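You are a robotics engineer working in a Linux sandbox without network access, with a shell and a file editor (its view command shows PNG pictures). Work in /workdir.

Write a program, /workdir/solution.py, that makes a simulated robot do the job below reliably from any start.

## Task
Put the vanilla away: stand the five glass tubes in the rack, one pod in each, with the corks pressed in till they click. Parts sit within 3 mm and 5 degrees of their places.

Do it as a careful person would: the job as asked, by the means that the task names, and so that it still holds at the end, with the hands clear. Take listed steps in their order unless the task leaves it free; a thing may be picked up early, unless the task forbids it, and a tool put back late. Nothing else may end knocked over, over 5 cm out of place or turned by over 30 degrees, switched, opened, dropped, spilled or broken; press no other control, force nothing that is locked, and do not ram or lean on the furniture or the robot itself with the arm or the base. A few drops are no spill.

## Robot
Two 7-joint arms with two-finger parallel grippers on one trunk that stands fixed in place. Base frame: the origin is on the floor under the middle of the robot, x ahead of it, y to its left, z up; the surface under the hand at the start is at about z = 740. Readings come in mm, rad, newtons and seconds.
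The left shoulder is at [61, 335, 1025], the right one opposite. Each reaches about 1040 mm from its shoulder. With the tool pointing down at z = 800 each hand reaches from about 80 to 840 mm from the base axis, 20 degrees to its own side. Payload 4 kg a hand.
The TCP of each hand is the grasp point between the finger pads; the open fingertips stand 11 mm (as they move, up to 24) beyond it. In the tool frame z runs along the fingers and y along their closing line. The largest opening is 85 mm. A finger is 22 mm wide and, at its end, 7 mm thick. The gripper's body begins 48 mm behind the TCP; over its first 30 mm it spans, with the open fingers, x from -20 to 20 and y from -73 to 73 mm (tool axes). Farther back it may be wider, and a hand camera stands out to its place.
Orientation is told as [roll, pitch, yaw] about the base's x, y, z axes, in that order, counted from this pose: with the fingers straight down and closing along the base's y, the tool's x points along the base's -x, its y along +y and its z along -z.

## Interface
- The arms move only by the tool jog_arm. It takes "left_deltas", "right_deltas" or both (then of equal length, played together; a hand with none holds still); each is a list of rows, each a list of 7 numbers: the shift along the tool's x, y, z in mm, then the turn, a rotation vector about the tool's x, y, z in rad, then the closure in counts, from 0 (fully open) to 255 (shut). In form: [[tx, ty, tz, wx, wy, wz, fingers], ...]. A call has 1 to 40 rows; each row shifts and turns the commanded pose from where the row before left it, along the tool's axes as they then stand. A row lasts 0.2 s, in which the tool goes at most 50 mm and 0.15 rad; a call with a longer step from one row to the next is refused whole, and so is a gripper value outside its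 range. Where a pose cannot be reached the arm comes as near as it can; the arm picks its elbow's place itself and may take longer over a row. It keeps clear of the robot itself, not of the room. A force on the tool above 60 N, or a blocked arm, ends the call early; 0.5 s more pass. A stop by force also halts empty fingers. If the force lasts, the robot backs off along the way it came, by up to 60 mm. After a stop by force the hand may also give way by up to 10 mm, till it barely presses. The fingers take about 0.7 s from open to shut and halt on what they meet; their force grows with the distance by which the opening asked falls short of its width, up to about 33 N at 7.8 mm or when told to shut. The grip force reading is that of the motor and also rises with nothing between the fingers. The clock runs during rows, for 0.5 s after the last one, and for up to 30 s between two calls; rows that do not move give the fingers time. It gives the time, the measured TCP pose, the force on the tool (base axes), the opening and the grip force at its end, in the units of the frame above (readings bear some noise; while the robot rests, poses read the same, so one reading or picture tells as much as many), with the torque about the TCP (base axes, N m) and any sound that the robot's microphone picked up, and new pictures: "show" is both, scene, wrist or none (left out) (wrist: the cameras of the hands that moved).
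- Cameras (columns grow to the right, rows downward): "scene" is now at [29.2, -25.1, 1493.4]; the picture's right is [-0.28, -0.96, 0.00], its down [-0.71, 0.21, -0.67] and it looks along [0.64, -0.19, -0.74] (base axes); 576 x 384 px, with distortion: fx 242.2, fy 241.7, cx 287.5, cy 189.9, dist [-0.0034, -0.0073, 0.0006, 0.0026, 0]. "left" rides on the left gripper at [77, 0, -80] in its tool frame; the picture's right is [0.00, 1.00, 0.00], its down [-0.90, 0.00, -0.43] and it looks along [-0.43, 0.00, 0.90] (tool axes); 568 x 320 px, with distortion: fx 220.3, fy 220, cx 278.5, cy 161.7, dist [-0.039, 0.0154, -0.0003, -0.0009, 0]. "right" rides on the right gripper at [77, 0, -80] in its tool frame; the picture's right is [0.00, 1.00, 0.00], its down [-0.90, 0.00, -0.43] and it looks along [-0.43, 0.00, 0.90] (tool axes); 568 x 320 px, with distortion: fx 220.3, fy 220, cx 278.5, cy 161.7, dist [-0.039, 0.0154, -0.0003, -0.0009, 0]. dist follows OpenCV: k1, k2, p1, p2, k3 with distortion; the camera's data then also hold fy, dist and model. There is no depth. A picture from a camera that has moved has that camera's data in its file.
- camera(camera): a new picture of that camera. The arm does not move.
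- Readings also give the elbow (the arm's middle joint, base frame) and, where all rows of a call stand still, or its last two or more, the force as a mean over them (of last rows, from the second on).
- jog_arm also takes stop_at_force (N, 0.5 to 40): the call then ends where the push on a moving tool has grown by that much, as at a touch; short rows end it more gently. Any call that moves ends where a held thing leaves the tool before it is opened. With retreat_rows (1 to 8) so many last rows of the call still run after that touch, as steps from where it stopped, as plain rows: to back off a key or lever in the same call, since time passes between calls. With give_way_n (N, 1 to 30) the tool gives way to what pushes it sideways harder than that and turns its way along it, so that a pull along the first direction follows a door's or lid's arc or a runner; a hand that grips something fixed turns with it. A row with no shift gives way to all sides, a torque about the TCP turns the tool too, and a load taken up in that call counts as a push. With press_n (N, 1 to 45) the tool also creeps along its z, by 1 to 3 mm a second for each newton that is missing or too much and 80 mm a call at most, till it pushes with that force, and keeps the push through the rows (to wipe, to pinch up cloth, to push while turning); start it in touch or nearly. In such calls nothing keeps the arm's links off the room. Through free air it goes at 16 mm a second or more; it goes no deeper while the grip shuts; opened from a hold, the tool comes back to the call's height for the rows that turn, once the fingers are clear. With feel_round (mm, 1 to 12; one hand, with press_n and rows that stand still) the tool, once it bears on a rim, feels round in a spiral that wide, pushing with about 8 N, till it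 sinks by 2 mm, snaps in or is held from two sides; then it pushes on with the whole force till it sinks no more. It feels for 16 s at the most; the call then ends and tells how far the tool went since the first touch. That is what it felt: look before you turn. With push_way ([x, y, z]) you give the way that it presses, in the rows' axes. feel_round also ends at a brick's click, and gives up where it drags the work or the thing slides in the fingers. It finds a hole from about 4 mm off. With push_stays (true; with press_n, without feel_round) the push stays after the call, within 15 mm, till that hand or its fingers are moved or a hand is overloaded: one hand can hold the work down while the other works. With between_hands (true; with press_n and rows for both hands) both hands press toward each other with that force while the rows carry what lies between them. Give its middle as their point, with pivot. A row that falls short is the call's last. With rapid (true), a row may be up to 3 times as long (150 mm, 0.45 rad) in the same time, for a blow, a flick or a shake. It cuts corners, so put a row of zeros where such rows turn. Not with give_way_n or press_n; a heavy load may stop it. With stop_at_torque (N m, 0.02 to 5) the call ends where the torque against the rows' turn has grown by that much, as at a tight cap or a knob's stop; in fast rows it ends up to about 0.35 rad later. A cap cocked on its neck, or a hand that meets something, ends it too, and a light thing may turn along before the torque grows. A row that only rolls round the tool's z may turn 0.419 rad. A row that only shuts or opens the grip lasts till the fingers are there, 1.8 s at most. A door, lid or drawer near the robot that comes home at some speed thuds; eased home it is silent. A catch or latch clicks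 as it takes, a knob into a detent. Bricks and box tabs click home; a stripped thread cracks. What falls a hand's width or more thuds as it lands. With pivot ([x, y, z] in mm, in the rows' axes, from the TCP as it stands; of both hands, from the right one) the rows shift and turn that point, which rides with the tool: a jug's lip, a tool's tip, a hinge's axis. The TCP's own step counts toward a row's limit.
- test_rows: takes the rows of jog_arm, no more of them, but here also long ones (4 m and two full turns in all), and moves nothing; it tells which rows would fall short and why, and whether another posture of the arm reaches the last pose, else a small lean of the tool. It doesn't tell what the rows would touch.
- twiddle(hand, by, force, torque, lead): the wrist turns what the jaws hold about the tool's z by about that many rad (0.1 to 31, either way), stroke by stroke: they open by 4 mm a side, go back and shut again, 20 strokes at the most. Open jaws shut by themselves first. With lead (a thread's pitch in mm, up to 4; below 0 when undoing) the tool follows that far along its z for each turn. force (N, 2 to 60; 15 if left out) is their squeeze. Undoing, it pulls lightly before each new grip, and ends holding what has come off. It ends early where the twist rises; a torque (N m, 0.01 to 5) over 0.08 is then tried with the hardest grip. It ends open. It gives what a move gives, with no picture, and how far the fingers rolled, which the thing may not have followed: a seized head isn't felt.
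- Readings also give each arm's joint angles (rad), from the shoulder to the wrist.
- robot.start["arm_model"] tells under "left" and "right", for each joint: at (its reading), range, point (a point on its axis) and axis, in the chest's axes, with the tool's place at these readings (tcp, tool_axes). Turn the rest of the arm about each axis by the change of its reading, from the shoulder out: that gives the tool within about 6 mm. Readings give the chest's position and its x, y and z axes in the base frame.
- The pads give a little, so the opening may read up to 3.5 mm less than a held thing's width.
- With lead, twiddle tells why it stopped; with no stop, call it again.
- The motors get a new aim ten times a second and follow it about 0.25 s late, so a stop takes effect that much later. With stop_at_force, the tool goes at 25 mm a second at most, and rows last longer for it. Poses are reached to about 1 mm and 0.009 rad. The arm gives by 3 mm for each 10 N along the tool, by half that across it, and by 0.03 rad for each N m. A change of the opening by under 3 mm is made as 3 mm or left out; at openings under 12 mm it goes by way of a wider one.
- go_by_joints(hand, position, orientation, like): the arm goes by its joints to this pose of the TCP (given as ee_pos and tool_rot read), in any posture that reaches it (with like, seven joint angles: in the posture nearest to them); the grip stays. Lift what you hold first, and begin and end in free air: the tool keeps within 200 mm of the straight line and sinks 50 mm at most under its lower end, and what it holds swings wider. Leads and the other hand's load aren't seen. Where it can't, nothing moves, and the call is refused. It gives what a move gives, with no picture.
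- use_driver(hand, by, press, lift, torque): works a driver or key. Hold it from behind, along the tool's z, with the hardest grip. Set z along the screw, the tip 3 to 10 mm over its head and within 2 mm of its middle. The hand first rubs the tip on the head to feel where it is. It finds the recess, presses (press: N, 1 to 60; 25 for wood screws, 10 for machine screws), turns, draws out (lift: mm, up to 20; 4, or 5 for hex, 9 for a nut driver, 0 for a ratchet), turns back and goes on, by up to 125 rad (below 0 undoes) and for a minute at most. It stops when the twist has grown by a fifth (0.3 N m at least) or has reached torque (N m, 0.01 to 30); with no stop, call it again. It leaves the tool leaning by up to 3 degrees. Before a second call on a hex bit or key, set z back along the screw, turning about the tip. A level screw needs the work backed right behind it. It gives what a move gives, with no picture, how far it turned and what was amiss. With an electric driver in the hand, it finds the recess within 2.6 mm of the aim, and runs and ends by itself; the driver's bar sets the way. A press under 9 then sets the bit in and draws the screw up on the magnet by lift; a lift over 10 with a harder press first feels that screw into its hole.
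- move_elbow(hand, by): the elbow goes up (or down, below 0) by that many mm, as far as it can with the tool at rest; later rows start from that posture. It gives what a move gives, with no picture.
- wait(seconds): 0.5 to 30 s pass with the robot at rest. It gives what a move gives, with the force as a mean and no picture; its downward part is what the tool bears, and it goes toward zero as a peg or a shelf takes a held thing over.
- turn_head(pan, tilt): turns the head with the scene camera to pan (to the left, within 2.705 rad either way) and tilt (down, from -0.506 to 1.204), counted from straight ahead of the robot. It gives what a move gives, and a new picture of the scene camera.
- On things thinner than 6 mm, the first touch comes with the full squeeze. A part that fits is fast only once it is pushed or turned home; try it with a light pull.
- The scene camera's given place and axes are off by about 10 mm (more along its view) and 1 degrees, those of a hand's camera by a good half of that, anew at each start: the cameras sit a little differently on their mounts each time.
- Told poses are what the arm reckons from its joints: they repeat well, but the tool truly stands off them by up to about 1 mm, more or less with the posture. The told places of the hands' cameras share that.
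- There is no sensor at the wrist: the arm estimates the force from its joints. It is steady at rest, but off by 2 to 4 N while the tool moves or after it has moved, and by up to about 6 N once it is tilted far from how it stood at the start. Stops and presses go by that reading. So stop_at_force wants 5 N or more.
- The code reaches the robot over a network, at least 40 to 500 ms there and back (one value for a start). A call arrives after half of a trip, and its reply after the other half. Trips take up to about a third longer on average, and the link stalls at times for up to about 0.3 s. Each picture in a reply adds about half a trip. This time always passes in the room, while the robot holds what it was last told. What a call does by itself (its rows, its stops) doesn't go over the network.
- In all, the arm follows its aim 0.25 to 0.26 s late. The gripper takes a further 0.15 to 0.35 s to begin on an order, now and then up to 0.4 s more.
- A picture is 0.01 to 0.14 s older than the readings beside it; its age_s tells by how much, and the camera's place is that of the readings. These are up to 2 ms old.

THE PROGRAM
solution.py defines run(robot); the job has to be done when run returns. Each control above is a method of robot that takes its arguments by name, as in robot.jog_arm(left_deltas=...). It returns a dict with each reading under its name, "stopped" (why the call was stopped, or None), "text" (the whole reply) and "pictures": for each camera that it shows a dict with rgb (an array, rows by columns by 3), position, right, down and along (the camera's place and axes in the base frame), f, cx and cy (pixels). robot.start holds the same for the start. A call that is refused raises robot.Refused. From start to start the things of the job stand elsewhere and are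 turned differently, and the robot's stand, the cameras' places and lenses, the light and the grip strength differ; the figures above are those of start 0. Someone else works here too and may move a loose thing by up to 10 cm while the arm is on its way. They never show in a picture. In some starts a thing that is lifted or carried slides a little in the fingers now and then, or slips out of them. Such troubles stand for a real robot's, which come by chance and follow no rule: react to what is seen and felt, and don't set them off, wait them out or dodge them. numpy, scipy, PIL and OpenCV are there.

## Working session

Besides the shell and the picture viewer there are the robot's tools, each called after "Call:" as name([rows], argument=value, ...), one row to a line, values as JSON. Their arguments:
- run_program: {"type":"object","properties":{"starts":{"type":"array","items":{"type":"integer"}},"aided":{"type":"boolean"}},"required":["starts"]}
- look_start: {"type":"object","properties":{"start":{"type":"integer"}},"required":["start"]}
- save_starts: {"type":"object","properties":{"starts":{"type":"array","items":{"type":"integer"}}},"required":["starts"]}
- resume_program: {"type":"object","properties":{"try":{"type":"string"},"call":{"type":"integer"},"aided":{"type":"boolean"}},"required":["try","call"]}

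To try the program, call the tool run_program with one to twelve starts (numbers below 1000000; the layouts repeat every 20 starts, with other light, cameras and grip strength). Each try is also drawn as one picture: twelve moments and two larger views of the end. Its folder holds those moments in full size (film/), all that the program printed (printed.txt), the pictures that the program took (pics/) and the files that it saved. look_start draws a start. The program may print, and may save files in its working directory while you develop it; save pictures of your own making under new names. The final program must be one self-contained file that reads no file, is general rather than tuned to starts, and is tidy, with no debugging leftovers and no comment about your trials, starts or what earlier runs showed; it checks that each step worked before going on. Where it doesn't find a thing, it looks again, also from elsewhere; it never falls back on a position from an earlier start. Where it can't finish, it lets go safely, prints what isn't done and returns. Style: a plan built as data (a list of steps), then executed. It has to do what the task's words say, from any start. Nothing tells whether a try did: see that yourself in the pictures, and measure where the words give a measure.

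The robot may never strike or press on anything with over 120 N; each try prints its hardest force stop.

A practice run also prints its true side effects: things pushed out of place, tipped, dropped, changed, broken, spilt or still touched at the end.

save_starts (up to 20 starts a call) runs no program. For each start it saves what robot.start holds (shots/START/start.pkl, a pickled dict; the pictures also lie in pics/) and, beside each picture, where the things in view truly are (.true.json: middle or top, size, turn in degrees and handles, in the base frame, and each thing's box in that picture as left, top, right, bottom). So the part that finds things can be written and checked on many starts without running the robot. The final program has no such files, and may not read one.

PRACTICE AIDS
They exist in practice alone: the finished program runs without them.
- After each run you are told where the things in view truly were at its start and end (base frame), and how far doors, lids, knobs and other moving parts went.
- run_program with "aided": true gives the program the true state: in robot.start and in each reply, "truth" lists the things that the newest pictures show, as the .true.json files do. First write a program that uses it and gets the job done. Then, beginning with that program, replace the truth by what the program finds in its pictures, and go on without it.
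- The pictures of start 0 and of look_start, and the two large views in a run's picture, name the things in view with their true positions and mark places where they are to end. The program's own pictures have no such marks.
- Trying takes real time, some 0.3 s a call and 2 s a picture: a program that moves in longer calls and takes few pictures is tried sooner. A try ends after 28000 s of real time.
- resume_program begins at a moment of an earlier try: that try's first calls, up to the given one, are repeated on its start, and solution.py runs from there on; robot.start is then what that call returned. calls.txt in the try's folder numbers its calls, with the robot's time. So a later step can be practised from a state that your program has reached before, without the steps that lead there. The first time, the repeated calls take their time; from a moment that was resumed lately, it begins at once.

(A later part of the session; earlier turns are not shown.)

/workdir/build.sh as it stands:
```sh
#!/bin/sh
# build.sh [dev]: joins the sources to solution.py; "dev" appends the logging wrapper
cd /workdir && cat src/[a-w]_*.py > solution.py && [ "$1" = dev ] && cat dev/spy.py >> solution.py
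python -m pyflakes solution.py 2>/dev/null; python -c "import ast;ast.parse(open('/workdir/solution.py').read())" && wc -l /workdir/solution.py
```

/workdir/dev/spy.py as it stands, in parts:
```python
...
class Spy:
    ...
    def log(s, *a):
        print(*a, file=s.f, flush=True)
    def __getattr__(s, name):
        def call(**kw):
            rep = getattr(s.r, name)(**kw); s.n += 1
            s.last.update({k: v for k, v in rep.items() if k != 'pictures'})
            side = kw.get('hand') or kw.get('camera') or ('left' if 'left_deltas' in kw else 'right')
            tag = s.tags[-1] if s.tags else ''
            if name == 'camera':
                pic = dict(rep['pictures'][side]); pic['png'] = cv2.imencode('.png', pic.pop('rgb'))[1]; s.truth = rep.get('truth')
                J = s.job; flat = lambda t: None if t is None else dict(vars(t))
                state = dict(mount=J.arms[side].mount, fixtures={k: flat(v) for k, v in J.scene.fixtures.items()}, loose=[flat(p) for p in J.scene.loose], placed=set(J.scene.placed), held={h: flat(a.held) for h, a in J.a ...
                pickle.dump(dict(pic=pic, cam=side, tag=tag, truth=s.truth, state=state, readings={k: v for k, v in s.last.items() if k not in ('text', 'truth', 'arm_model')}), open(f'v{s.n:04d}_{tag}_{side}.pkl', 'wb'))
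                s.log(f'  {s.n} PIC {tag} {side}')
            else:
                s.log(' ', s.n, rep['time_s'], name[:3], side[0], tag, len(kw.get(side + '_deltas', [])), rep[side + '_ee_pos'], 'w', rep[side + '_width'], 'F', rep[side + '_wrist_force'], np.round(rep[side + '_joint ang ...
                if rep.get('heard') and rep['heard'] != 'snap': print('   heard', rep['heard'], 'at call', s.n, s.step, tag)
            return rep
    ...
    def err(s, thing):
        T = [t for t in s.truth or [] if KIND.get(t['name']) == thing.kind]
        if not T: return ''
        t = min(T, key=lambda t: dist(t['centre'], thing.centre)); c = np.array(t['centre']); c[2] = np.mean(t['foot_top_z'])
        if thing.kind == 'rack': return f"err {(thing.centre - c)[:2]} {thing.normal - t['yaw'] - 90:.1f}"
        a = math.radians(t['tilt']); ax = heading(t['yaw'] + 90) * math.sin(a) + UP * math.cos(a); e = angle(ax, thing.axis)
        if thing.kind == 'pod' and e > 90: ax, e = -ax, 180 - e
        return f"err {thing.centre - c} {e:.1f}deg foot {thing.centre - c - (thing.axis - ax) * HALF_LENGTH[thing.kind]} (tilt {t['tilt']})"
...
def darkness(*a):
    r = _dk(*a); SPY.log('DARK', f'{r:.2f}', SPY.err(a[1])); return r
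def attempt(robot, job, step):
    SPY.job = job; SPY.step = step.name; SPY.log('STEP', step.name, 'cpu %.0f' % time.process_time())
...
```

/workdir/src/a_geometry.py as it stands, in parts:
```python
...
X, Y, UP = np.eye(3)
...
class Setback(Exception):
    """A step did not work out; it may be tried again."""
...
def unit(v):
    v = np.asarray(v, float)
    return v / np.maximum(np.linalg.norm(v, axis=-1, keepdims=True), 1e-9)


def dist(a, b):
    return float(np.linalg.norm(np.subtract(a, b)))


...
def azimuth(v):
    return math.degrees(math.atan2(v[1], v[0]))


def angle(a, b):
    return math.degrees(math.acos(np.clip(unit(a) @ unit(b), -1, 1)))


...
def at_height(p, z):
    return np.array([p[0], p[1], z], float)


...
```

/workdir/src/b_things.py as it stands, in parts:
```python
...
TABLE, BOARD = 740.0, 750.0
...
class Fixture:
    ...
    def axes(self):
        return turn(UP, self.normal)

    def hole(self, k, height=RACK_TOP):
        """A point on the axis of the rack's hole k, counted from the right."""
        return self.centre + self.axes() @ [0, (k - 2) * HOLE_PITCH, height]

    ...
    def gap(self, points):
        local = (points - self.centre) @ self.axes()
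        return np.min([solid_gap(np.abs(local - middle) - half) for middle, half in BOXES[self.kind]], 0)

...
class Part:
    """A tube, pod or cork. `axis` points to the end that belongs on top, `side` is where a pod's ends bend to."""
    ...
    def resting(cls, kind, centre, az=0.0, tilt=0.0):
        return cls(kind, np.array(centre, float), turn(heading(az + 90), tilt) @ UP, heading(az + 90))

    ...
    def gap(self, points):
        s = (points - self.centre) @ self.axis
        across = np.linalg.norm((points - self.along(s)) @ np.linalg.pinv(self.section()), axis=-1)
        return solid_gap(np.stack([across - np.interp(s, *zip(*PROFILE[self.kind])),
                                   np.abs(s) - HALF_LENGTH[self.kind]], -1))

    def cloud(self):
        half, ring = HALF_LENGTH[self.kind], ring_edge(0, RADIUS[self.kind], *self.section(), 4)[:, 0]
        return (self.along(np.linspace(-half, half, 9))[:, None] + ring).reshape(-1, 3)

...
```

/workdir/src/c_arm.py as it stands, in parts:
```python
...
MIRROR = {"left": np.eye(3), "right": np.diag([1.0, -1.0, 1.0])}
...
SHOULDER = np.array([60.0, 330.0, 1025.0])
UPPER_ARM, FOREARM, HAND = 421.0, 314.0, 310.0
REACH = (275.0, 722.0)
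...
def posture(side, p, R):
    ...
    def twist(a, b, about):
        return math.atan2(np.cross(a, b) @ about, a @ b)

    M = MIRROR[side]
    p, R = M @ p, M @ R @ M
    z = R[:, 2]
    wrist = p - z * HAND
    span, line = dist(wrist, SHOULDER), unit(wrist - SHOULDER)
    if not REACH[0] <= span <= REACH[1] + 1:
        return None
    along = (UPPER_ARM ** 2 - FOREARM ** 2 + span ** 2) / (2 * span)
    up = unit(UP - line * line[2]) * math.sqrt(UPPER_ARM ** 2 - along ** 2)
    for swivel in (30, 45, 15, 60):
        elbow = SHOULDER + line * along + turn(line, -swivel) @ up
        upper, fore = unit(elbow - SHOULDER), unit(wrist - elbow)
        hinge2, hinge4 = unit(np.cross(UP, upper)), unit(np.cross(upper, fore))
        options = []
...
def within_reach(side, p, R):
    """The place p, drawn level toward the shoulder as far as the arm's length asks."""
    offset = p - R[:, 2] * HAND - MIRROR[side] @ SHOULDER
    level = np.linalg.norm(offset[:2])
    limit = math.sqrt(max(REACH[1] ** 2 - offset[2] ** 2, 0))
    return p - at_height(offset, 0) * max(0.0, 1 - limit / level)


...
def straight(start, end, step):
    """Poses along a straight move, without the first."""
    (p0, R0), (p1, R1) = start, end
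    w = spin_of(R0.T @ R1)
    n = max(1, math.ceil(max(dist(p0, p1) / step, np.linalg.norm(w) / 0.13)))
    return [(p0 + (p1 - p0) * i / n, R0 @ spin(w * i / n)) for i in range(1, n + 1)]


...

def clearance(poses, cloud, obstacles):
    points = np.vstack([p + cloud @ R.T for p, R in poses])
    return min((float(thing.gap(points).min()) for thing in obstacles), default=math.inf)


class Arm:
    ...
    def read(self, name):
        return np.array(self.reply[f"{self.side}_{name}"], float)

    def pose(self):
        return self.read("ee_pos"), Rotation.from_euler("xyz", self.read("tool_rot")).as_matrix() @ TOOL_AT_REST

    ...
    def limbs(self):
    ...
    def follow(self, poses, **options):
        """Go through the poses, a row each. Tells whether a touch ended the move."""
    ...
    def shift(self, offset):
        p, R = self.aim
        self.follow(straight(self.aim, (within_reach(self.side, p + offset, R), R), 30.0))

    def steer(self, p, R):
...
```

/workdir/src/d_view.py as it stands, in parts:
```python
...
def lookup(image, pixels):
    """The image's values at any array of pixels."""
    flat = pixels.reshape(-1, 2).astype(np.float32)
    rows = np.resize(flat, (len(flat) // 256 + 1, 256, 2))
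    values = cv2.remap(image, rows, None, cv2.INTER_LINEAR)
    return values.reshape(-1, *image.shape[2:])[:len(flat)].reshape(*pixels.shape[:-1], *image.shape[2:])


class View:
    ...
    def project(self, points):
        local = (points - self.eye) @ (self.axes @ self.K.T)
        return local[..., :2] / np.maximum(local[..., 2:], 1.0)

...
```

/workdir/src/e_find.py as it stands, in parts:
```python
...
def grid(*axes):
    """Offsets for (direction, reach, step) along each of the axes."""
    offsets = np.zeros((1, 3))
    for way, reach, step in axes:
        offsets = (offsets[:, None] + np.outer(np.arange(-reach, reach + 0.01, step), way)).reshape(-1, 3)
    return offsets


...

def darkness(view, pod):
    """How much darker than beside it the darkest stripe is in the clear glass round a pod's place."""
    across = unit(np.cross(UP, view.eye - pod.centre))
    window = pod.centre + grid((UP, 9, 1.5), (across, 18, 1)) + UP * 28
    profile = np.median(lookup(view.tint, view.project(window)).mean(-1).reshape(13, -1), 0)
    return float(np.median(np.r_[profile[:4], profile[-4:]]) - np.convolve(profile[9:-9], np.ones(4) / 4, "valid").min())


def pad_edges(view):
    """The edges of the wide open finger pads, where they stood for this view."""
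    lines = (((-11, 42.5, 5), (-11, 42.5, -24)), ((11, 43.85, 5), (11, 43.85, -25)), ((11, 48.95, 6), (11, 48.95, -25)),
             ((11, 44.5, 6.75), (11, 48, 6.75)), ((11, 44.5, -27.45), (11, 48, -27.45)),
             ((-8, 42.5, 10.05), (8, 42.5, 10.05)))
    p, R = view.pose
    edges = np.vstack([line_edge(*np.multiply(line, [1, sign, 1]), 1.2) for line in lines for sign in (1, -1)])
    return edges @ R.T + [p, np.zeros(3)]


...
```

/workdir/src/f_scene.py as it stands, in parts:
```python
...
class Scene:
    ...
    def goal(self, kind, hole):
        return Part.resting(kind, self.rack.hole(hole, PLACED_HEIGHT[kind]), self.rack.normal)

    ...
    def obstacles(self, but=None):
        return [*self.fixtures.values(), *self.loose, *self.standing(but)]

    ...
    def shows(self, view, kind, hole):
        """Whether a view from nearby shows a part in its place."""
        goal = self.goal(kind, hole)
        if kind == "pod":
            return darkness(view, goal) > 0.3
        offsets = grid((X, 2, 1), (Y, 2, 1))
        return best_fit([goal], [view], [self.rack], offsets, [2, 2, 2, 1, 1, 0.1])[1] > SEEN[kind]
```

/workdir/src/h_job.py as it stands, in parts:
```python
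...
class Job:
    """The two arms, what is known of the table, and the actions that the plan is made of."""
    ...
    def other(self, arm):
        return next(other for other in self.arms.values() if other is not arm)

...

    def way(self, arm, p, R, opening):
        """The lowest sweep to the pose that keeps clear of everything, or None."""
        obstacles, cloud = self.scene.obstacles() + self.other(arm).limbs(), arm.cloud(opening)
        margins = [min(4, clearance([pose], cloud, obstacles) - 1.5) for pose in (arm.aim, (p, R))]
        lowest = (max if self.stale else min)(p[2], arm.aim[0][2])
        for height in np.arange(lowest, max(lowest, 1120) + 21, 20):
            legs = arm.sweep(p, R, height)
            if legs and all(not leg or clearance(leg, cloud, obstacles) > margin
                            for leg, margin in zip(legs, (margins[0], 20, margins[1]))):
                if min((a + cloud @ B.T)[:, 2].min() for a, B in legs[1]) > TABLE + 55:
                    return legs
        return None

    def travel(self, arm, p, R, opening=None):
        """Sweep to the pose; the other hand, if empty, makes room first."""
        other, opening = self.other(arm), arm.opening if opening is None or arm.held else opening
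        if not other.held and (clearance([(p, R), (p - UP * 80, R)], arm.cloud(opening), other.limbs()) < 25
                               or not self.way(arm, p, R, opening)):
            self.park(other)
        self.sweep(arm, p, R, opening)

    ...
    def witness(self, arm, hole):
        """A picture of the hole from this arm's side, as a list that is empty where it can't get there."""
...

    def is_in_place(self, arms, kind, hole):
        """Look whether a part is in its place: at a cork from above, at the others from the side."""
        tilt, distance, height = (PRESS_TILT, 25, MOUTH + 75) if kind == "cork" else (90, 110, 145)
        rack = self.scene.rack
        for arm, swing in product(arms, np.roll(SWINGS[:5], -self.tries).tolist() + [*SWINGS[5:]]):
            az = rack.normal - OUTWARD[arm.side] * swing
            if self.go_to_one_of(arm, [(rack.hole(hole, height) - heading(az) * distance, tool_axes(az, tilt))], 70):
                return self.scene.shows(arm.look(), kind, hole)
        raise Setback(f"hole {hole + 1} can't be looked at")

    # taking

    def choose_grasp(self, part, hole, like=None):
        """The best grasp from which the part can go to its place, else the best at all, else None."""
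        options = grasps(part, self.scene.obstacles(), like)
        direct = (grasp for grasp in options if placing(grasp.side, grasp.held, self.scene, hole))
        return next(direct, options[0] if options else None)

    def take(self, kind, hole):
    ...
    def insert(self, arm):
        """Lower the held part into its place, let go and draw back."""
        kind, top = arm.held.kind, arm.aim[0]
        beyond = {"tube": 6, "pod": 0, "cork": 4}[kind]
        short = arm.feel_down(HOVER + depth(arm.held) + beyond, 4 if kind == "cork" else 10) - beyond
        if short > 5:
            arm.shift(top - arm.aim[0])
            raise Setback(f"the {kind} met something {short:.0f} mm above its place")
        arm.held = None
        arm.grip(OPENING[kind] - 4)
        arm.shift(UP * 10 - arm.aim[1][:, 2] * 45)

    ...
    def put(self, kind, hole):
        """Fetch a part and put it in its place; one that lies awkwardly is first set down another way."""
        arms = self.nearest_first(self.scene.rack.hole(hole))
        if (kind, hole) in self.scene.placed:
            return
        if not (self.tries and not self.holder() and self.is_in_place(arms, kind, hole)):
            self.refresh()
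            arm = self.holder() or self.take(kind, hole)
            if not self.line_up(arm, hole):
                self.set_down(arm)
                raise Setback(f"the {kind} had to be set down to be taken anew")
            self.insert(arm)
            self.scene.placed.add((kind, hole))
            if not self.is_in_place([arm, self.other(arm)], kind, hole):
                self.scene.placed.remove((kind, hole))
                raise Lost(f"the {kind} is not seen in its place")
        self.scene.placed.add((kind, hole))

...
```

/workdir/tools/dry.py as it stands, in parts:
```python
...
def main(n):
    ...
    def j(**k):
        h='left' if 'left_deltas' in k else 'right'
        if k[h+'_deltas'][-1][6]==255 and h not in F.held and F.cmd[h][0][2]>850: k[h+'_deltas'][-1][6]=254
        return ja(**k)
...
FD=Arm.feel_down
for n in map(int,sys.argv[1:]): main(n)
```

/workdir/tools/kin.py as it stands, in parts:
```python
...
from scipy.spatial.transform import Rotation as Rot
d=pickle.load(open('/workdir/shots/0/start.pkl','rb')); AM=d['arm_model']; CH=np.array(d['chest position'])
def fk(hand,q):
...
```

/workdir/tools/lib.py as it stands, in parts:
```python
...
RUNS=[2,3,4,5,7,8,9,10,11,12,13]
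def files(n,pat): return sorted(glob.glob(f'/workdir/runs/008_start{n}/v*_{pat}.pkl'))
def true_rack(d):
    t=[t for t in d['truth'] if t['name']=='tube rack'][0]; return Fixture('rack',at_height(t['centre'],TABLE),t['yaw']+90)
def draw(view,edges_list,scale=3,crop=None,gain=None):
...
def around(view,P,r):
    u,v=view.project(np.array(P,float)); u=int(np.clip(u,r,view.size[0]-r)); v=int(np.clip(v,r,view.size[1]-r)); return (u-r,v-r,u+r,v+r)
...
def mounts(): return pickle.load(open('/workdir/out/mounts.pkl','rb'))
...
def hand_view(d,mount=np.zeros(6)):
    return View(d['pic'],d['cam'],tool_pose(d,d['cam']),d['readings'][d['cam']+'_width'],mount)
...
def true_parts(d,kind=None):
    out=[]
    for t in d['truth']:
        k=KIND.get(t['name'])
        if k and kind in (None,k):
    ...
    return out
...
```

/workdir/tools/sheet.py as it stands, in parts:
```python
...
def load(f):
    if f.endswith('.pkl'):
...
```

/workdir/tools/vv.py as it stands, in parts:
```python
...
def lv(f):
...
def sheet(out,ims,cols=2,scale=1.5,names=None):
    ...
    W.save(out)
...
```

```bash
cd /workdir && cat > /tmp/dbg.py <<'EOF'
import sys
src=open('/workdir/tools/dry.py').read().replace("for n in map(int,sys.argv[1:]): main(n)","")
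exec(src)
sw=Job.sweep
def sweep(s,arm,p,R,op):
    try: return sw(s,arm,p,R,op)
    except Setback:
        import traceback; print([f.name for f in traceback.extract_stack()][-5:],'from',arm.aim[0],'to',p,azimuth(R[:,2]),angle(R[:,2],-UP),'other',s.other(arm).aim[0])
        obs=s.scene.obstacles()+s.other(arm).limbs(); cl=arm.cloud(op)
        print('margins',[clearance([q],cl,obs) for q in (arm.aim,(p,R))])
        for h in (900,1000,1040,1100,1140):
            legs=arm.sweep(p,R,h)
            print(h,legs and [leg and min((round(clearance(leg,cl,[o])),getattr(o,'kind','limb')) for o in obs) for leg in legs])
        raise
Job.sweep=sweep
for n in map(int,sys.argv[1:]): main(n)
EOF
python /tmp/dbg.py 6 | cut -c1-220
```

```text
['put', 'is_in_place', 'go_to_one_of', 'travel', 'sweep'] from [583.87 -30.29 943.  ] to [539.96 -56.39 885.  ] 34.00000000000001 90.0 other [ 470.  430. 1030.]
margins [13.307314289198795, 19.73777739729559]
900 None
1000 None
1040 None
1100 None
1140 None
put a pod in tube 4: no free way for the right hand
['put', 'is_in_place', 'go_to_one_of', 'travel', 'sweep'] from [ 565.55 -124.52  943.  ] to [ 533.71 -165.53  885.  ] 44.0 90.0 other [ 470.  430. 1030.]
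margins [15.358781576794172, 35.623133709458415]
900 [[], (13, 'tube'), (36, 'tube')]
1000 None
1040 None
1100 None
1140 [(55, 'tube'), (205, 'tube'), (36, 'tube')]
put a pod in tube 2: no free way for the right hand
All five tubes are filled and corked.
6 sim 508 cpu 26 joints 11 [8,0,1.0] tl t90 sw45 q6=-1.3 [8,0,1.0] tl t90 sw45 q6=-1.3 [8,0,1.0] tl t90 sw45 q6=-1.2 [8,0,1.0] tl t90 sw45 q6=-1.2 [8,0,1.1] tl t90 sw45 q6=-1.1 [-2,0,1.2] pr t90 sw45 q6=-1.5 [-2,0,1.0] p
```

```bash
cd /workdir && cat > /tmp/v1.py <<'EOF'
exec(open('/workdir/tools/lib.py').read())
M=mounts(); ims=[]
for n in (2,5,9,12):
    for pat,i,k in (('placed_pod_right',2,2),('after_pod_left',0,3),('seen_pod_left',1,3),('seen_tube_right',3,2)):
        d=lv(files(n,pat)[i]); v=hand_view(d,M[n,d['cam']]); r=true_rack(d)
        ims.append(draw(v,[],2,around(v,r.hole(k,120),70)))
sheet('out/a.png',ims,4,1)
EOF
python /tmp/v1.py
```

```text
(no output)
```

View /workdir/out/a.png

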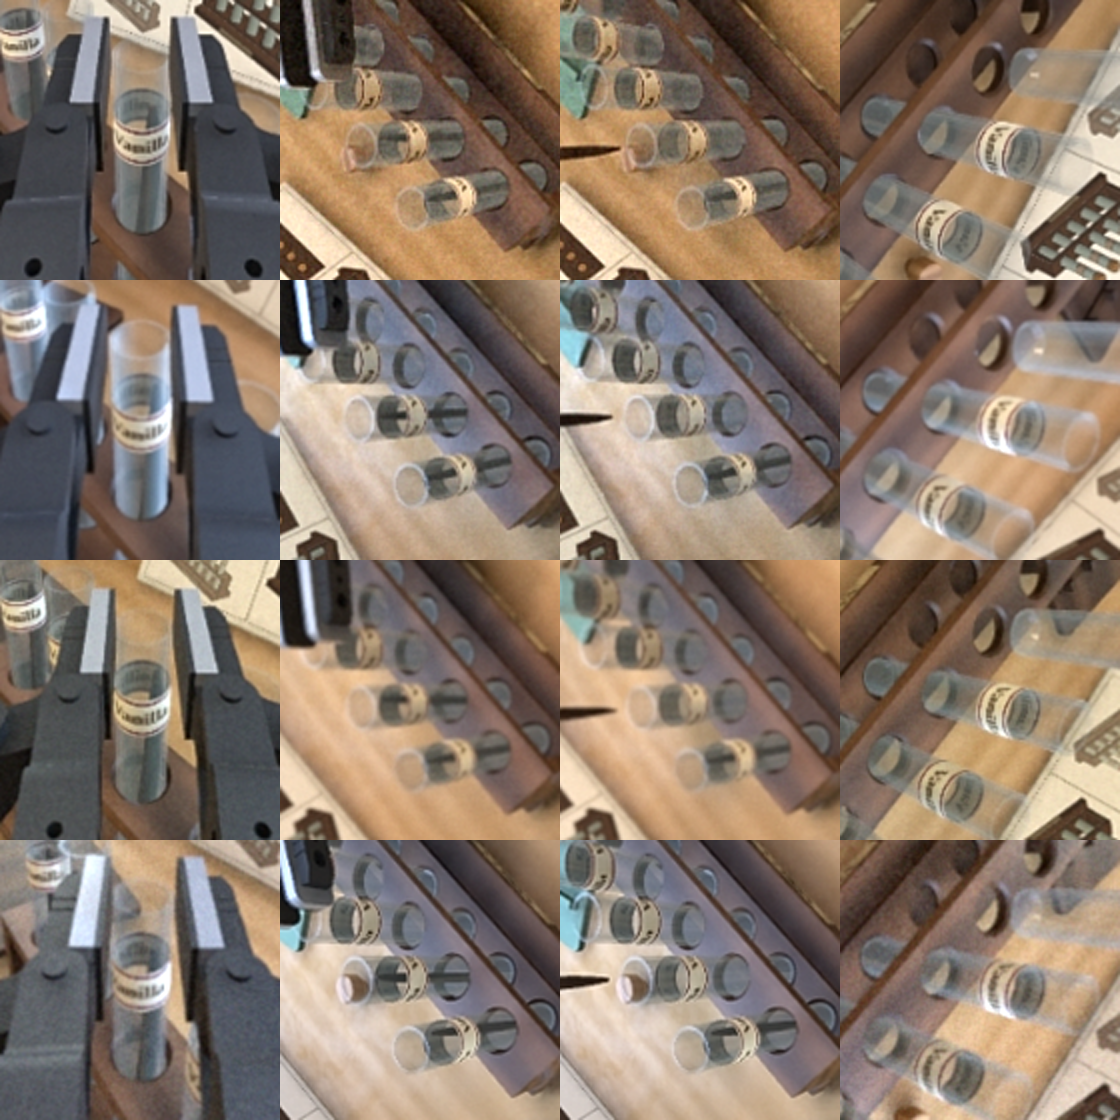

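```bash
cd /workdir && cat > /tmp/v2.py <<'EOF'
exec(open('/workdir/tools/lib.py').read())
M=mounts(); S={True:[],False:[]}; rng=np.random.default_rng(0); ims=[]
def stats(view,c):
    across=unit(np.cross(UP,view.eye-c)); zs=np.r_[np.arange(-12,32,2.0)]; us=np.arange(-16,16.1,1)
    W=lookup(view.tint,view.project(c+zs[:,None,None]*UP+us[None,:,None]*across)).mean(-1)
    zs2=np.arange(-30,90,1.0); big=lookup(view.rgb,view.project(c+zs2[::-1,None,None]*UP+us[None,:,None]*across))
    out=[]
    P=W.mean(0); P=np.convolve(P,np.ones(3)/3,'same')
    out.append(max(min(P[i-7:i].max(),P[i+1:i+8].max())-P[i] for i in range(9,24)))
    best=-1
    for sl in (-.08,-.04,0,.04,.08):
        W=lookup(view.tint,view.project(c+zs[:,None,None]*UP+(us[None,:,None]+sl*(zs[:,None,None]-10))*across)).mean(-1)
        W=cv2.blur(W,(3,3)); R=cv2.morphologyEx(W,cv2.MORPH_BLACKHAT,np.ones((1,13)))
        best=max(best,np.median(R,0)[9:24].max())
    out.append(best)
    W=lookup(view.tint,view.project(c+zs[:,None,None]*UP+us[None,:,None]*across)).mean(-1); P=np.convolve(np.median(W,0),np.ones(3)/3,'same')
    out.append(np.percentile(P[6:27],75)-P[9:24].min())
    return out,big
for n in RUNS:
    for f in files(n,'seen_pod_left')+files(n,'after_pod_left')+files(n,'seen_tube_right')+files(n,'after_tube_right'):
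        d=lv(f); v=hand_view(d,M[n,d['cam']])
        try: r=true_rack(d)
        except IndexError: continue
        ks=sorted(range(5),key=lambda k:abs(dist(r.hole(k)[:2],v.eye[:2])-185))[:2]
        for k in ks:
            c=r.hole(k,89)
            if not any(dist(P[1],c)<14 for P in true_parts(d,'tube')): continue
            has=any(dist(P[1],c)<10 for P in true_parts(d,'pod'))
            if any(10<dist(P[1],c)<120 and P[1][2]>835 for P in true_parts(d,'pod')): continue
            s,big=stats(v,c+np.r_[rng.normal(0,.7,2),0]); S[has].append((s,big,n,k,f[-24:]))
for has in S:
    a=np.array([s[0] for s in S[has]]); print(has,len(a),np.percentile(a,[0,2,10,50,90,98,100],axis=0).T,sep='\n')
    for s in sorted(S[has],key=lambda s:s[0][1]*(1 if has else -1))[:14]: ims.append(np.clip(s[1]*230/np.percentile(s[1],99),0,255).astype(np.uint8))
sheet('out/a.png',ims,14,2.6)
EOF
python /tmp/v2.py
```

```text
True
70
[[0.09 0.12 0.14 0.26 0.36 0.45 0.48]
 [0.21 0.22 0.24 0.35 0.47 0.59 0.62]
 [0.22 0.23 0.26 0.4  0.52 0.64 0.68]]
False
150
[[0.02 0.02 0.03 0.07 0.13 0.17 0.19]
 [0.03 0.04 0.05 0.07 0.12 0.15 0.26]
 [0.02 0.04 0.05 0.1  0.18 0.31 0.4 ]]
```

View /workdir/out/a.png

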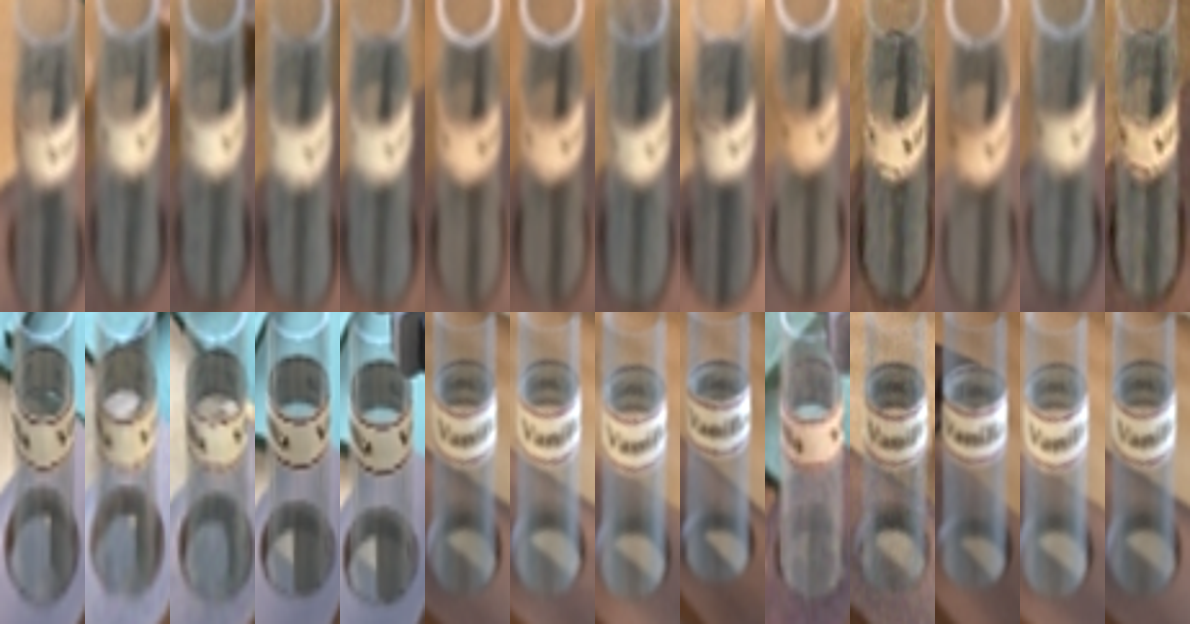

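```bash
cd /workdir && python - <<'EOF'
import pickle
print([j['range'] for j in pickle.load(open('shots/0/start.pkl','rb'))['arm_model']['left']['joints']] if 'joints' in pickle.load(open('shots/0/start.pkl','rb'))['arm_model']['left'] else pickle.load(open('shots/0/start.pkl','rb'))['arm_model']['left'])
def sub(f,a,b):
    s=open(f).read(); assert s.count(a)==1,(f,a,s.count(a)); open(f,'w').write(s.replace(a,b))
sub('src/c_arm.py','''    """The place p, drawn level toward the shoulder as far as the arm's length asks."""
    offset = p - R[:, 2] * HAND - MIRROR[side] @ SHOULDER
    level = np.linalg.norm(offset[:2])
    limit = math.sqrt(max(REACH[1] ** 2 - offset[2] ** 2, 0))
    return p - at_height(offset, 0) * max(0.0, 1 - limit / level)
''','''    """The place p, moved level toward or away from the shoulder as far as the arm's reach asks."""
    offset = p - R[:, 2] * HAND - MIRROR[side] @ SHOULDER
    level = np.linalg.norm(offset[:2])
    limits = np.sqrt(np.maximum(np.square(REACH) - offset[2] ** 2, 0))
    return p + at_height(offset, 0) * (np.clip(level, *limits) / level - 1)
''')
sub('src/c_arm.py','if not REACH[0] <= span <= REACH[1] + 1:','if not REACH[0] - 1 <= span <= REACH[1] + 1:')
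sub('src/c_arm.py','''        p, R = self.aim
        self.follow(straight(self.aim, (within_reach(self.side, p + offset, R), R), 30.0))
''','''        self.follow(straight(self.aim, (self.aim[0] + offset, self.aim[1]), 30.0))
''')
sub('src/c_arm.py','''def clearance(poses, cloud, obstacles):
    points = np.vstack([p + cloud @ R.T for p, R in poses])
    return min((float(thing.gap(points).min()) for thing in obstacles), default=math.inf)
''','''def clearances(poses, cloud, obstacles):
    """For each pose, the least gap between a cloud of points that rides with it and the obstacles."""
    points = np.array([p + cloud @ R.T for p, R in poses]).reshape(-1, len(cloud), 3)
    return np.min([np.full(len(poses), math.inf)] + [thing.gap(points).min(-1) for thing in obstacles], 0)


def clearance(poses, cloud, obstacles):
    return clearances(poses, cloud, obstacles).min(initial=math.inf)
''')
s=open('src/h_job.py').read()
i=s.index('    def way('); j=s.index('    def travel(')
s=s[:i]+'''    def way(self, arm, p, R, opening):
        """The lowest sweep to the pose that keeps clear of everything, or None. Near its ends less room will do."""
        obstacles, cloud = self.scene.obstacles() + self.other(arm).limbs(), arm.cloud(opening)
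        ends = [(pose[0], clearance([pose], cloud, obstacles) - 1.5) for pose in (arm.aim, (p, R))]
        lowest = (max if self.stale else min)(p[2], arm.aim[0][2])
        for height in np.arange(lowest, max(lowest, 1120) + 21, 20):
            if legs := arm.sweep(p, R, height):
                rise, cross, sink = legs
                margins = [min(22, *(room + 0.2 * dist(place, end) for end, room in ends)) for place, _ in cross]
                if (np.all(clearances(cross, cloud, obstacles) > margins)
                        and min((place + cloud @ axes.T)[:, 2].min() for place, axes in cross) > TABLE + 55
                        and all(clearance(leg, cloud, obstacles) > min(4, room) for leg, (_, room) in zip((rise, sink), ends))):
                    return legs
        return None

'''+s[j:]
i=s.index('    def is_in_place('); j=s.index('    # taking')
s=s[:i]+'''    def is_in_place(self, arms, kind, hole):
        """Whether the first of the arms that can look at the hole sees a part in its place there."""
        for arm in arms:
            for view in self.witness(arm, hole):
                return self.scene.shows(view, kind, hole)
        raise Setback(f"hole {hole + 1} can't be looked at")

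'''+s[j:]
s=s.replace('''            if not self.is_in_place([arm, self.other(arm)], kind, hole):''','''            if kind != "cork" and not self.is_in_place([self.other(arm), arm], kind, hole):''')
s=s.replace('''        arm.shift(UP * 10 - arm.aim[1][:, 2] * 45)''','''        arm.shift(UP * 10 - arm.aim[1][:, 2] * 55)''')
open('src/h_job.py','w').write(s)
s=open('src/e_find.py').read()
i=s.index('def darkness('); j=s.index('def pad_edges(')
s=s[:i]+'''def darkness(view, place):
    """How dark the darkest narrow stripe is that runs up the clear glass of a tube from this place."""
    across, stripes = unit(np.cross(UP, view.eye - place)), []
    for lean in np.linspace(-0.08, 0.08, 5):
        window = place + UP * 12 + grid((UP + lean * across, 20, 2), (across, 16, 1))
        light = cv2.blur(lookup(view.tint, view.project(window)).mean(-1).reshape(21, -1), (3, 3))
        stripes.append(np.percentile(cv2.morphologyEx(light, cv2.MORPH_BLACKHAT, np.ones((1, 13))), 40, 0)[9:-9])
    return float(np.max(stripes))


'''+s[j:]
open('src/e_find.py','w').write(s)
sub('src/f_scene.py','darkness(view, goal) > 0.3','darkness(view, goal.centre) > 0.15')
sub('dev/spy.py',"SPY.err(a[1])); return r\ndef attempt","SPY.err(Part.resting('pod', a[1]))); return r\ndef attempt")
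EOF
sed -i "s/return f\"err {thing.centre - c}/return f\"err {thing.centre - c}/" dev/spy.py
sed -i 's/"\[{azimuth.*q.*)\]"//' tools/dry.py
(timeout 570 python /tmp/dbg.py 0 1 2 3 4 5 6 7 8 9 > /tmp/d1.txt 2>&1 &) ; timeout 570 python /tmp/dbg.py 10 11 12 13 14 15 16 17 18 19 > /tmp/d2.txt 2>&1; sleep 8; cat /tmp/d1.txt /tmp/d2.txt | sed 's/\[[-0-9]*,0,[01]\.[0-9]\] //g; s/t90 sw45 q6=-[12]\.[0-9] //g; s/t12 sw45 q6=1\.[0-9]//g' | grep -v "^All five" | cut -c1-330
```

```text
{'at': [0.12357, 0.34156, -0.53826, 1.3638, 0.17331, 1.48423, 2.49058], 'range': [[-3.05433, 3.05433], [-2.19911, 2.19911], [-3.05433, 3.05433], [0.03491, 2.53073], [-3.05433, 3.05433], [-2.04204, 2.04204], [-3.05433, 3.05433]], 'point': [[60.0, 330.0, -128.4], [60.7, 335.3, 0.0], [131.4, 333.0, 198.2], [197.6, 319.2, 397.5], [359.0, 188.3, 380.3], [442.8, 124.2, 371.0], [442.5, 124.2, 203.6]], 'axis': [[0.0, 0.0, -1.0], [0.1232, 0.9924, 0.0], [0.3324, -0.0413, 0.9422], [0.5851, 0.7926, -0.1717], [0.7923, -0.6038, -0.0878], [0.6062, 0.7953, 0.0001], [-0.001, 0.0009, -1.0]], 'slides': [False, False, False, False, False, False, False], 'tcp': [442.4, 124.3, 61.5], 'tool_axes': [[-1.0, 0.0003, 0.001], [0.0003, 1.0, 0.0009], [-0.001, 0.0009, -1.0]]}
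0 sim 484 cpu 24 joints 10 tl tl tl tl tl pr pr pr pr t90 sw45 q6=-0.6 pr t90 sw45 q6=-0.3 [-30,12,0.7] cr  [0,12,0.4] cr  [0,12,0.9] cr  [0,12,0.6] cr  [0,12,0.4] cr 
1 sim 473 cpu 23 joints 7 tl tl tl tl t90 sw55 q6=-1.3 [-2,8,0.8] tl t90 sw55 q6=-1.2 pr pr pr pr pr t90 sw45 q6=-0.9 [-30,12,0.6] cr  [0,12,0.8] cr  [0,12,0.8] cr  [0,12,0.9] cr  [0,12,0.6] cr 
2 sim 481 cpu 23 joints 9 tl tl tl tl t90 sw45 q6=-0.8 tl t90 sw45 q6=-0.7 pr pr pr pr pr [0,12,0.7] cr  [0,12,1.2] cr  [0,12,0.6] cr  [0,12,0.4] cr  [0,25,0.4] cr t25 sw45 q6=-0.9
3 sim 534 cpu 26 joints 8 tl tl tl tl tl pr pr pr pr pr [0,25,0.6] cr t25 sw45 q6=0.8 [0,12,0.7] cr  [0,12,0.8] cr  [0,12,1.0] cr  [0,12,0.4] cr 
4 sim 496 cpu 24 joints 9 tl tl tl tl t90 sw45 q6=-0.9 [-0,8,0.9] tl t90 sw45 q6=-0.7 pr pr pr pr pr [0,12,0.5] cr  [0,12,0.1] cr  [-90,12,0.8] cr  [0,12,0.7] cl  cr t-69 sw-0 q6=-1.1
5 sim 492 cpu 23 joints 6 tl tl tl tl tl pr pr pr pr pr [0,12,0.5] cr  [0,12,0.6] cr  [0,12,0.5] cr  [90,12,1.3] cr  [0,25,0.5] cr t25 sw45 q6=1.0
6 sim 482 cpu 22 joints 8 tl tl tl tl tl pr pr pr pr pr [0,12,0.7] cl  [0,12,0.5] cr  [0,12,0.3] cr  [0,12,0.6] cr  [0,12,0.9] cr 
7 sim 469 cpu 22 joints 7 tl tl tl t90 sw45 q6=-0.9 tl t90 sw45 q6=-0.6 tl t90 sw45 q6=0.2 pr pr pr pr t90 sw65 q6=-1.4 pr t90 sw20 q6=-2.0 [60,12,0.3] cr t12 sw45 q6=0.9 [0,12,0.5] cr  [0,12,0.6] cl  [0,12,0.6] cr  [0,12,0.4] cr 
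8 sim 473 cpu 22 joints 8 tl tl tl tl tl pr pr pr pr pr [90,25,1.1] cr t25 sw45 q6=0.6 [0,12,0.5] cr  [0,12,0.8] cr  [0,12,0.3] cr  [0,12,0.3] cr 
9 sim 494 cpu 24 joints 13 tl tl tl tl tl pr pr pr pr pr [0,25,-0.7] cr t25 sw45 q6=-0.9 [0,12,0.5] cr  [0,12,0.9] cr  [0,12,0.7] cr  [120,12,1.0] cr 
10 sim 479 cpu 29 joints 7 tl tl tl tl tl t90 sw55 q6=-1.5 pr pr t90 sw0 q6=-1.8 pr t90 sw0 q6=-1.2 pr t90 sw55 q6=-0.5 pr t90 sw55 q6=-0.2 [0,12,0.4] cr  [-90,12,1.1] cr  [0,12,0.1] cr  [0,12,0.4] cr  [0,12,0.4] cr 
11 sim 499 cpu 27 joints 9 tl tl tl tl tl pr pr pr pr pr [60,12,0.9] cr t12 sw45 q6=0.9 [120,12,1.2] cr  cr t66 sw0 q6=-1.5 [0,12,0.6] cr  [0,12,0.7] cr 
12 sim 462 cpu 25 joints 7 tl tl tl tl tl pr pr t90 sw20 q6=-1.9 pr t90 sw0 q6=-1.7 pr t90 sw55 q6=-0.8 pr t90 sw55 q6=-0.5 [0,12,0.5] cr  [0,12,0.9] cr  [0,12,0.3] cr  [0,12,0.5] cr  [90,25,1.1] cr t25 sw45 q6=0.6
13 sim 508 cpu 25 joints 9 tl tl tl tl tl pr pr pr pr pr [0,12,0.4] cr  cr t-65 sw-0 q6=-2.0 [0,12,0.5] cr  [120,25,1.5] cr t25 sw45 q6=0.9 [0,12,0.4] cr 
14 sim 481 cpu 22 joints 8 tl tl tl tl t90 sw45 q6=-0.9 tl t90 sw45 q6=-0.7 pr pr pr pr pr [0,12,0.6] cl  [-30,12,0.9] cl  [0,12,0.4] cr  [0,12,0.6] cl  [0,25,-0.8] cr t25 sw45 q6=-1.2
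15 sim 519 cpu 23 joints 9 tl tl tl tl tl pr pr pr t90 sw45 q6=-0.8 pr t90 sw45 q6=-0.4 pr t90 sw45 q6=-0.2 [0,12,0.3] cr  [0,12,0.4] cr  [60,12,0.4] cr  [0,12,0.3] cr  [0,12,0.1] cr 
16 sim 488 cpu 20 joints 6 tl tl tl tl t90 sw45 q6=-0.8 tl t90 sw45 q6=-0.7 pr pr pr pr pr [0,12,0.6] cl  [0,12,0.7] cr  [0,12,0.4] cr  [0,25,0.5] cr t25 sw45 q6=1.0 [0,25,0.2] cr t25 sw45 q6=1.1
set a cork in tube 3: the cork had to be set down to be taken anew
set a cork in tube 4: the fingers did not close on a cork
17 sim 509 cpu 27 joints 12 tl tl tl tl tl t90 sw55 q6=-1.5 pr pr pr pr t90 sw45 q6=-0.9 pr t90 sw45 q6=-0.6 [0,12,0.5] cr  [0,12,0.6] cr  [1,45,-0.5] cr t-135 sw-3 q6=1.0 [-180,15,1.0] [90,12,1.1] cr 
18 sim 501 cpu 22 joints 8 tl tl tl tl tl pr pr pr pr pr [30,12,0.8] cl  [0,12,0.7] cr  [0,12,0.5] cr  [0,12,0.6] cr  [0,12,0.4] cr 
19 sim 492 cpu 26 joints 9 tl tl tl tl [-4,8,0.8] tl t90 sw55 q6=-1.6 pr pr pr t90 sw45 q6=-0.8 pr t90 sw45 q6=-0.5 pr t90 sw45 q6=-0.2 [30,12,0.7] cr t12 sw45 q6=0.9 [-65,14,1.6] cr t69 sw90 q6=1.1 [0,12,0.8] cr  [90,12,1.2] cr  [-60,12,0.9] cr 
```

```bash
cd /workdir && ./build.sh dev
```

```text
1485 /workdir/solution.py
```

Call:
run_program(starts=[3,4,17], aided=true)

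```text
start 3: the program ran to its end; ended at 820 s after 563 calls; force stops 0; side effects: none; picture: runs/009_start3/film.png
truly, at the start (base frame, mm): tube rack middle [594.0, -46.0, 784.0], turned -94.0 degrees; glass tube middle [597.0, 377.0, 766.0], turned -84.0 degrees; whole vanilla pod middle [675.0, -240.0, 764.0], turned -87.0 degrees; glass tube middle [603.0, 321.0, 766.0], turned -84.0 degrees; whole vanilla pod middle [678.0, -288.0, 764.0], turned -87.0 degrees; glass tube middle [609.0, 266.0, 766.0], turned -84.0 degrees; whole vanilla pod middle [680.0, -336.0, 764.0], turned -87.0 degrees; glass tube middle [615.0, 210.0, 766.0], turned -84.0 degrees; whole vanilla pod middle [683.0, -384.0, 764.0], turned -87.0 degrees; glass tube middle [621.0, 154.0, 766.0], turned -84.0 degrees; whole vanilla pod middle [686.0, -432.0, 764.0], turned -87.0 degrees; cork stopper middle [499.0, -381.0, 753.0], turned -143.0 degrees; cork stopper middle [483.0, -101.0, 753.0], turned -119.0 degrees; cork stopper middle [640.0, -510.0, 753.0], turned 128.0 degrees; cork stopper middle [720.0, -119.0, 753.0], turned -95.0 degrees; cork stopper middle [433.0, -209.0, 753.0], turned -144.0 degrees
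truly, at the end (base frame, mm): tube rack middle [594.0, -46.0, 784.0], turned -94.0 degrees; glass tube middle [590.0, -93.0, 838.0], turned -139.0 degrees; whole vanilla pod middle [588.0, -142.0, 829.0], turned -63.0 degrees; glass tube middle [601.0, 50.0, 838.0], turned -140.0 degrees; whole vanilla pod middle [591.0, -98.0, 829.0], turned -49.0 degrees; glass tube middle [597.0, 2.0, 838.0], turned -141.0 degrees; whole vanilla pod middle [596.0, -2.0, 829.0], turned -51.0 degrees; glass tube middle [586.0, -141.0, 838.0], turned -134.0 degrees; whole vanilla pod middle [601.0, 45.0, 829.0], turned -50.0 degrees; glass tube middle [593.0, -45.0, 838.0], turned -139.0 degrees; whole vanilla pod middle [595.0, -50.0, 829.0], turned -51.0 degrees; cork stopper middle [586.0, -141.0, 920.0], turned -103.0 degrees; cork stopper middle [590.0, -93.0, 920.0], turned -79.0 degrees; cork stopper middle [597.0, 2.0, 920.0], turned 168.0 degrees; cork stopper middle [601.0, 50.0, 920.0], turned -61.0 degrees; cork stopper middle [593.0, -45.0, 920.0], turned -106.0 degrees
All five tubes are filled and corked.
calls 563 time 820.5 cpu 91

start 4: the program ran to its end; ended at 1076 s after 595 calls; force stops 0; side effects: none; picture: runs/009_start4/film.png
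truly, at the start (base frame, mm): tube rack middle [612.0, 72.0, 784.0], turned -96.0 degrees; glass tube middle [608.0, 482.0, 766.0], turned -90.0 degrees; whole vanilla pod middle [685.0, -158.0, 764.0], turned -100.0 degrees; glass tube middle [608.0, 426.0, 766.0], turned -90.0 degrees; whole vanilla pod middle [677.0, -206.0, 764.0], turned -100.0 degrees; glass tube middle [608.0, 370.0, 766.0], turned -90.0 degrees; whole vanilla pod middle [669.0, -253.0, 764.0], turned -100.0 degrees; glass tube middle [608.0, 314.0, 766.0], turned -90.0 degrees; whole vanilla pod middle [661.0, -300.0, 764.0], turned -100.0 degrees; glass tube middle [608.0, 258.0, 766.0], turned -90.0 degrees; whole vanilla pod middle [653.0, -348.0, 764.0], turned -100.0 degrees; cork stopper middle [549.0, -301.0, 763.0], turned 115.0 degrees; cork stopper middle [428.0, -399.0, 753.0], turned -173.0 degrees; cork stopper middle [584.0, -389.0, 753.0], turned 153.0 degrees; cork stopper middle [450.0, 14.0, 753.0], turned -85.0 degrees; cork stopper middle [654.0, -104.0, 753.0], turned 4.0 degrees
truly, at the end (base frame, mm): tube rack middle [612.0, 72.0, 784.0], turned -96.0 degrees; glass tube middle [617.0, 120.0, 838.0], turned -142.0 degrees; whole vanilla pod middle [602.0, -28.0, 829.0], turned -50.0 degrees; glass tube middle [607.0, 25.0, 838.0], turned -142.0 degrees; whole vanilla pod middle [607.0, 21.0, 829.0], turned -50.0 degrees; glass tube middle [612.0, 73.0, 838.0], turned -145.0 degrees; whole vanilla pod middle [618.0, 116.0, 829.0], turned -52.0 degrees; glass tube middle [622.0, 167.0, 838.0], turned -139.0 degrees; whole vanilla pod middle [624.0, 170.0, 829.0], turned -10.0 degrees; glass tube middle [602.0, -24.0, 838.0], turned -129.0 degrees; whole vanilla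 pod middle [611.0, 68.0, 829.0], turned -49.0 degrees; cork stopper middle [602.0, -24.0, 920.0], turned 169.0 degrees; cork stopper middle [612.0, 73.0, 920.0], turned -134.0 degrees; cork stopper middle [607.0, 25.0, 920.0], turned -89.0 degrees; cork stopper middle [617.0, 120.0, 920.0], turned -136.0 degrees; cork stopper middle [622.0, 167.0, 920.0], turned -63.0 degrees
   [call 98] stand a tube in hole 1: the tube met something 65 mm above its place
All five tubes are filled and corked.
calls 595 time 1075.4 cpu 93

start 17: the program ran to its end; ended at 1591 s after 1074 calls; force stops 0; side effects: none; picture: runs/009_start17/film.png
truly, at the start (base frame, mm): tube rack middle [547.0, -53.0, 784.0], turned -87.0 degrees; glass tube middle [602.0, 379.0, 766.0], turned -95.0 degrees; whole vanilla pod middle [598.0, -250.0, 764.0], turned -90.0 degrees; glass tube middle [597.0, 323.0, 766.0], turned -95.0 degrees; whole vanilla pod middle [598.0, -298.0, 764.0], turned -90.0 degrees; glass tube middle [592.0, 267.0, 766.0], turned -95.0 degrees; whole vanilla pod middle [598.0, -346.0, 764.0], turned -90.0 degrees; glass tube middle [587.0, 211.0, 766.0], turned -95.0 degrees; whole vanilla pod middle [598.0, -394.0, 764.0], turned -90.0 degrees; glass tube middle [581.0, 156.0, 766.0], turned -95.0 degrees; whole vanilla pod middle [598.0, -442.0, 764.0], turned -90.0 degrees; cork stopper middle [498.0, -391.0, 763.0], turned -134.0 degrees; cork stopper middle [438.0, -117.0, 753.0], turned 77.0 degrees; cork stopper middle [738.0, -415.0, 753.0], turned -89.0 degrees; cork stopper middle [474.0, -498.0, 753.0], turned -135.0 degrees; cork stopper middle [366.0, -436.0, 753.0], turned -153.0 degrees
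truly, at the end (base frame, mm): tube rack middle [549.0, -53.0, 784.0], turned -88.0 degrees; glass tube middle [552.0, -149.0, 838.0], turned -136.0 degrees; whole vanilla pod middle [552.0, -153.0, 829.0], turned -43.0 degrees; glass tube middle [550.0, -101.0, 838.0], turned -125.0 degrees; whole vanilla pod middle [554.0, -104.0, 829.0], turned -32.0 degrees; glass tube middle [549.0, -54.0, 838.0], turned -138.0 degrees; whole vanilla pod middle [551.0, -57.0, 829.0], turned -64.0 degrees; glass tube middle [546.0, -5.0, 838.0], turned -132.0 degrees; whole vanilla pod middle [547.0, -9.0, 829.0], turned -43.0 degrees; glass tube middle [546.0, 43.0, 838.0], turned -146.0 degrees; whole vanilla pod middle [549.0, 40.0, 829.0], turned -16.0 degrees; cork stopper middle [552.0, -149.0, 920.0], turned -68.0 degrees; cork stopper middle [549.0, -54.0, 920.0], turned 152.0 degrees; cork stopper middle [738.0, -415.0, 753.0], turned -89.0 degrees; cork stopper middle [550.0, -101.0, 920.0], turned -178.0 degrees; cork stopper middle [546.0, -5.0, 920.0], turned -166.0 degrees
   [call 29] find the rack and the parts: it found no way there; nothing moved
   [call 100] find the rack and the parts: the card was not found
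   [call 230] stand a tube in hole 2: the tube met something 67 mm above its place
   [call 239] stand a tube in hole 2: the tube met something 65 mm above its place
   [call 276] stand a tube in hole 3: the tube met something 65 mm above its place
   [call 285] stand a tube in hole 3: the tube met something 66 mm above its place
   [call 294] stand a tube in hole 3: the tube met something 65 mm above its place
   [call 303] stand a tube in hole 3: the tube met something 66 mm above its place
   [call 340] stand a tube in hole 4: the tube met something 66 mm above its place
   [call 349] stand a tube in hole 4: the tube met something 65 mm above its place
   [call 359] stand a tube in hole 4: the tube met something 66 mm above its place
   [call 368] stand a tube in hole 4: the tube met something 66 mm above its place
   [call 377] stand a tube in hole 4: the tube met something 66 mm above its place
   [call 414] stand a tube in hole 5: the tube met something 68 mm above its place
   [call 426] stand a tube in hole 5: the tube met something 65 mm above its place
   [call 435] stand a tube in hole 5: the tube met something 67 mm above its place
   [call 708] set a cork in tube 3: the cork is not where it was seen
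   [call 832] set a cork in tube 5: the cork is not where it was seen
   [call 879] set a cork in tube 5: the cork is not where it was seen
   [call 928] set a cork in tube 5: the cork is not where it was seen
   [call 972] set a cork in tube 5: the cork is not where it was seen
   [call 1021] set a cork in tube 5: the cork is not where it was seen
   [call 1071] set a cork in tube 5: the cork is not where it was seen
Not done: set a cork in tube 5; press the cork of tube 5 till it clicks
calls 1073 time 1591.1 cpu 244
```

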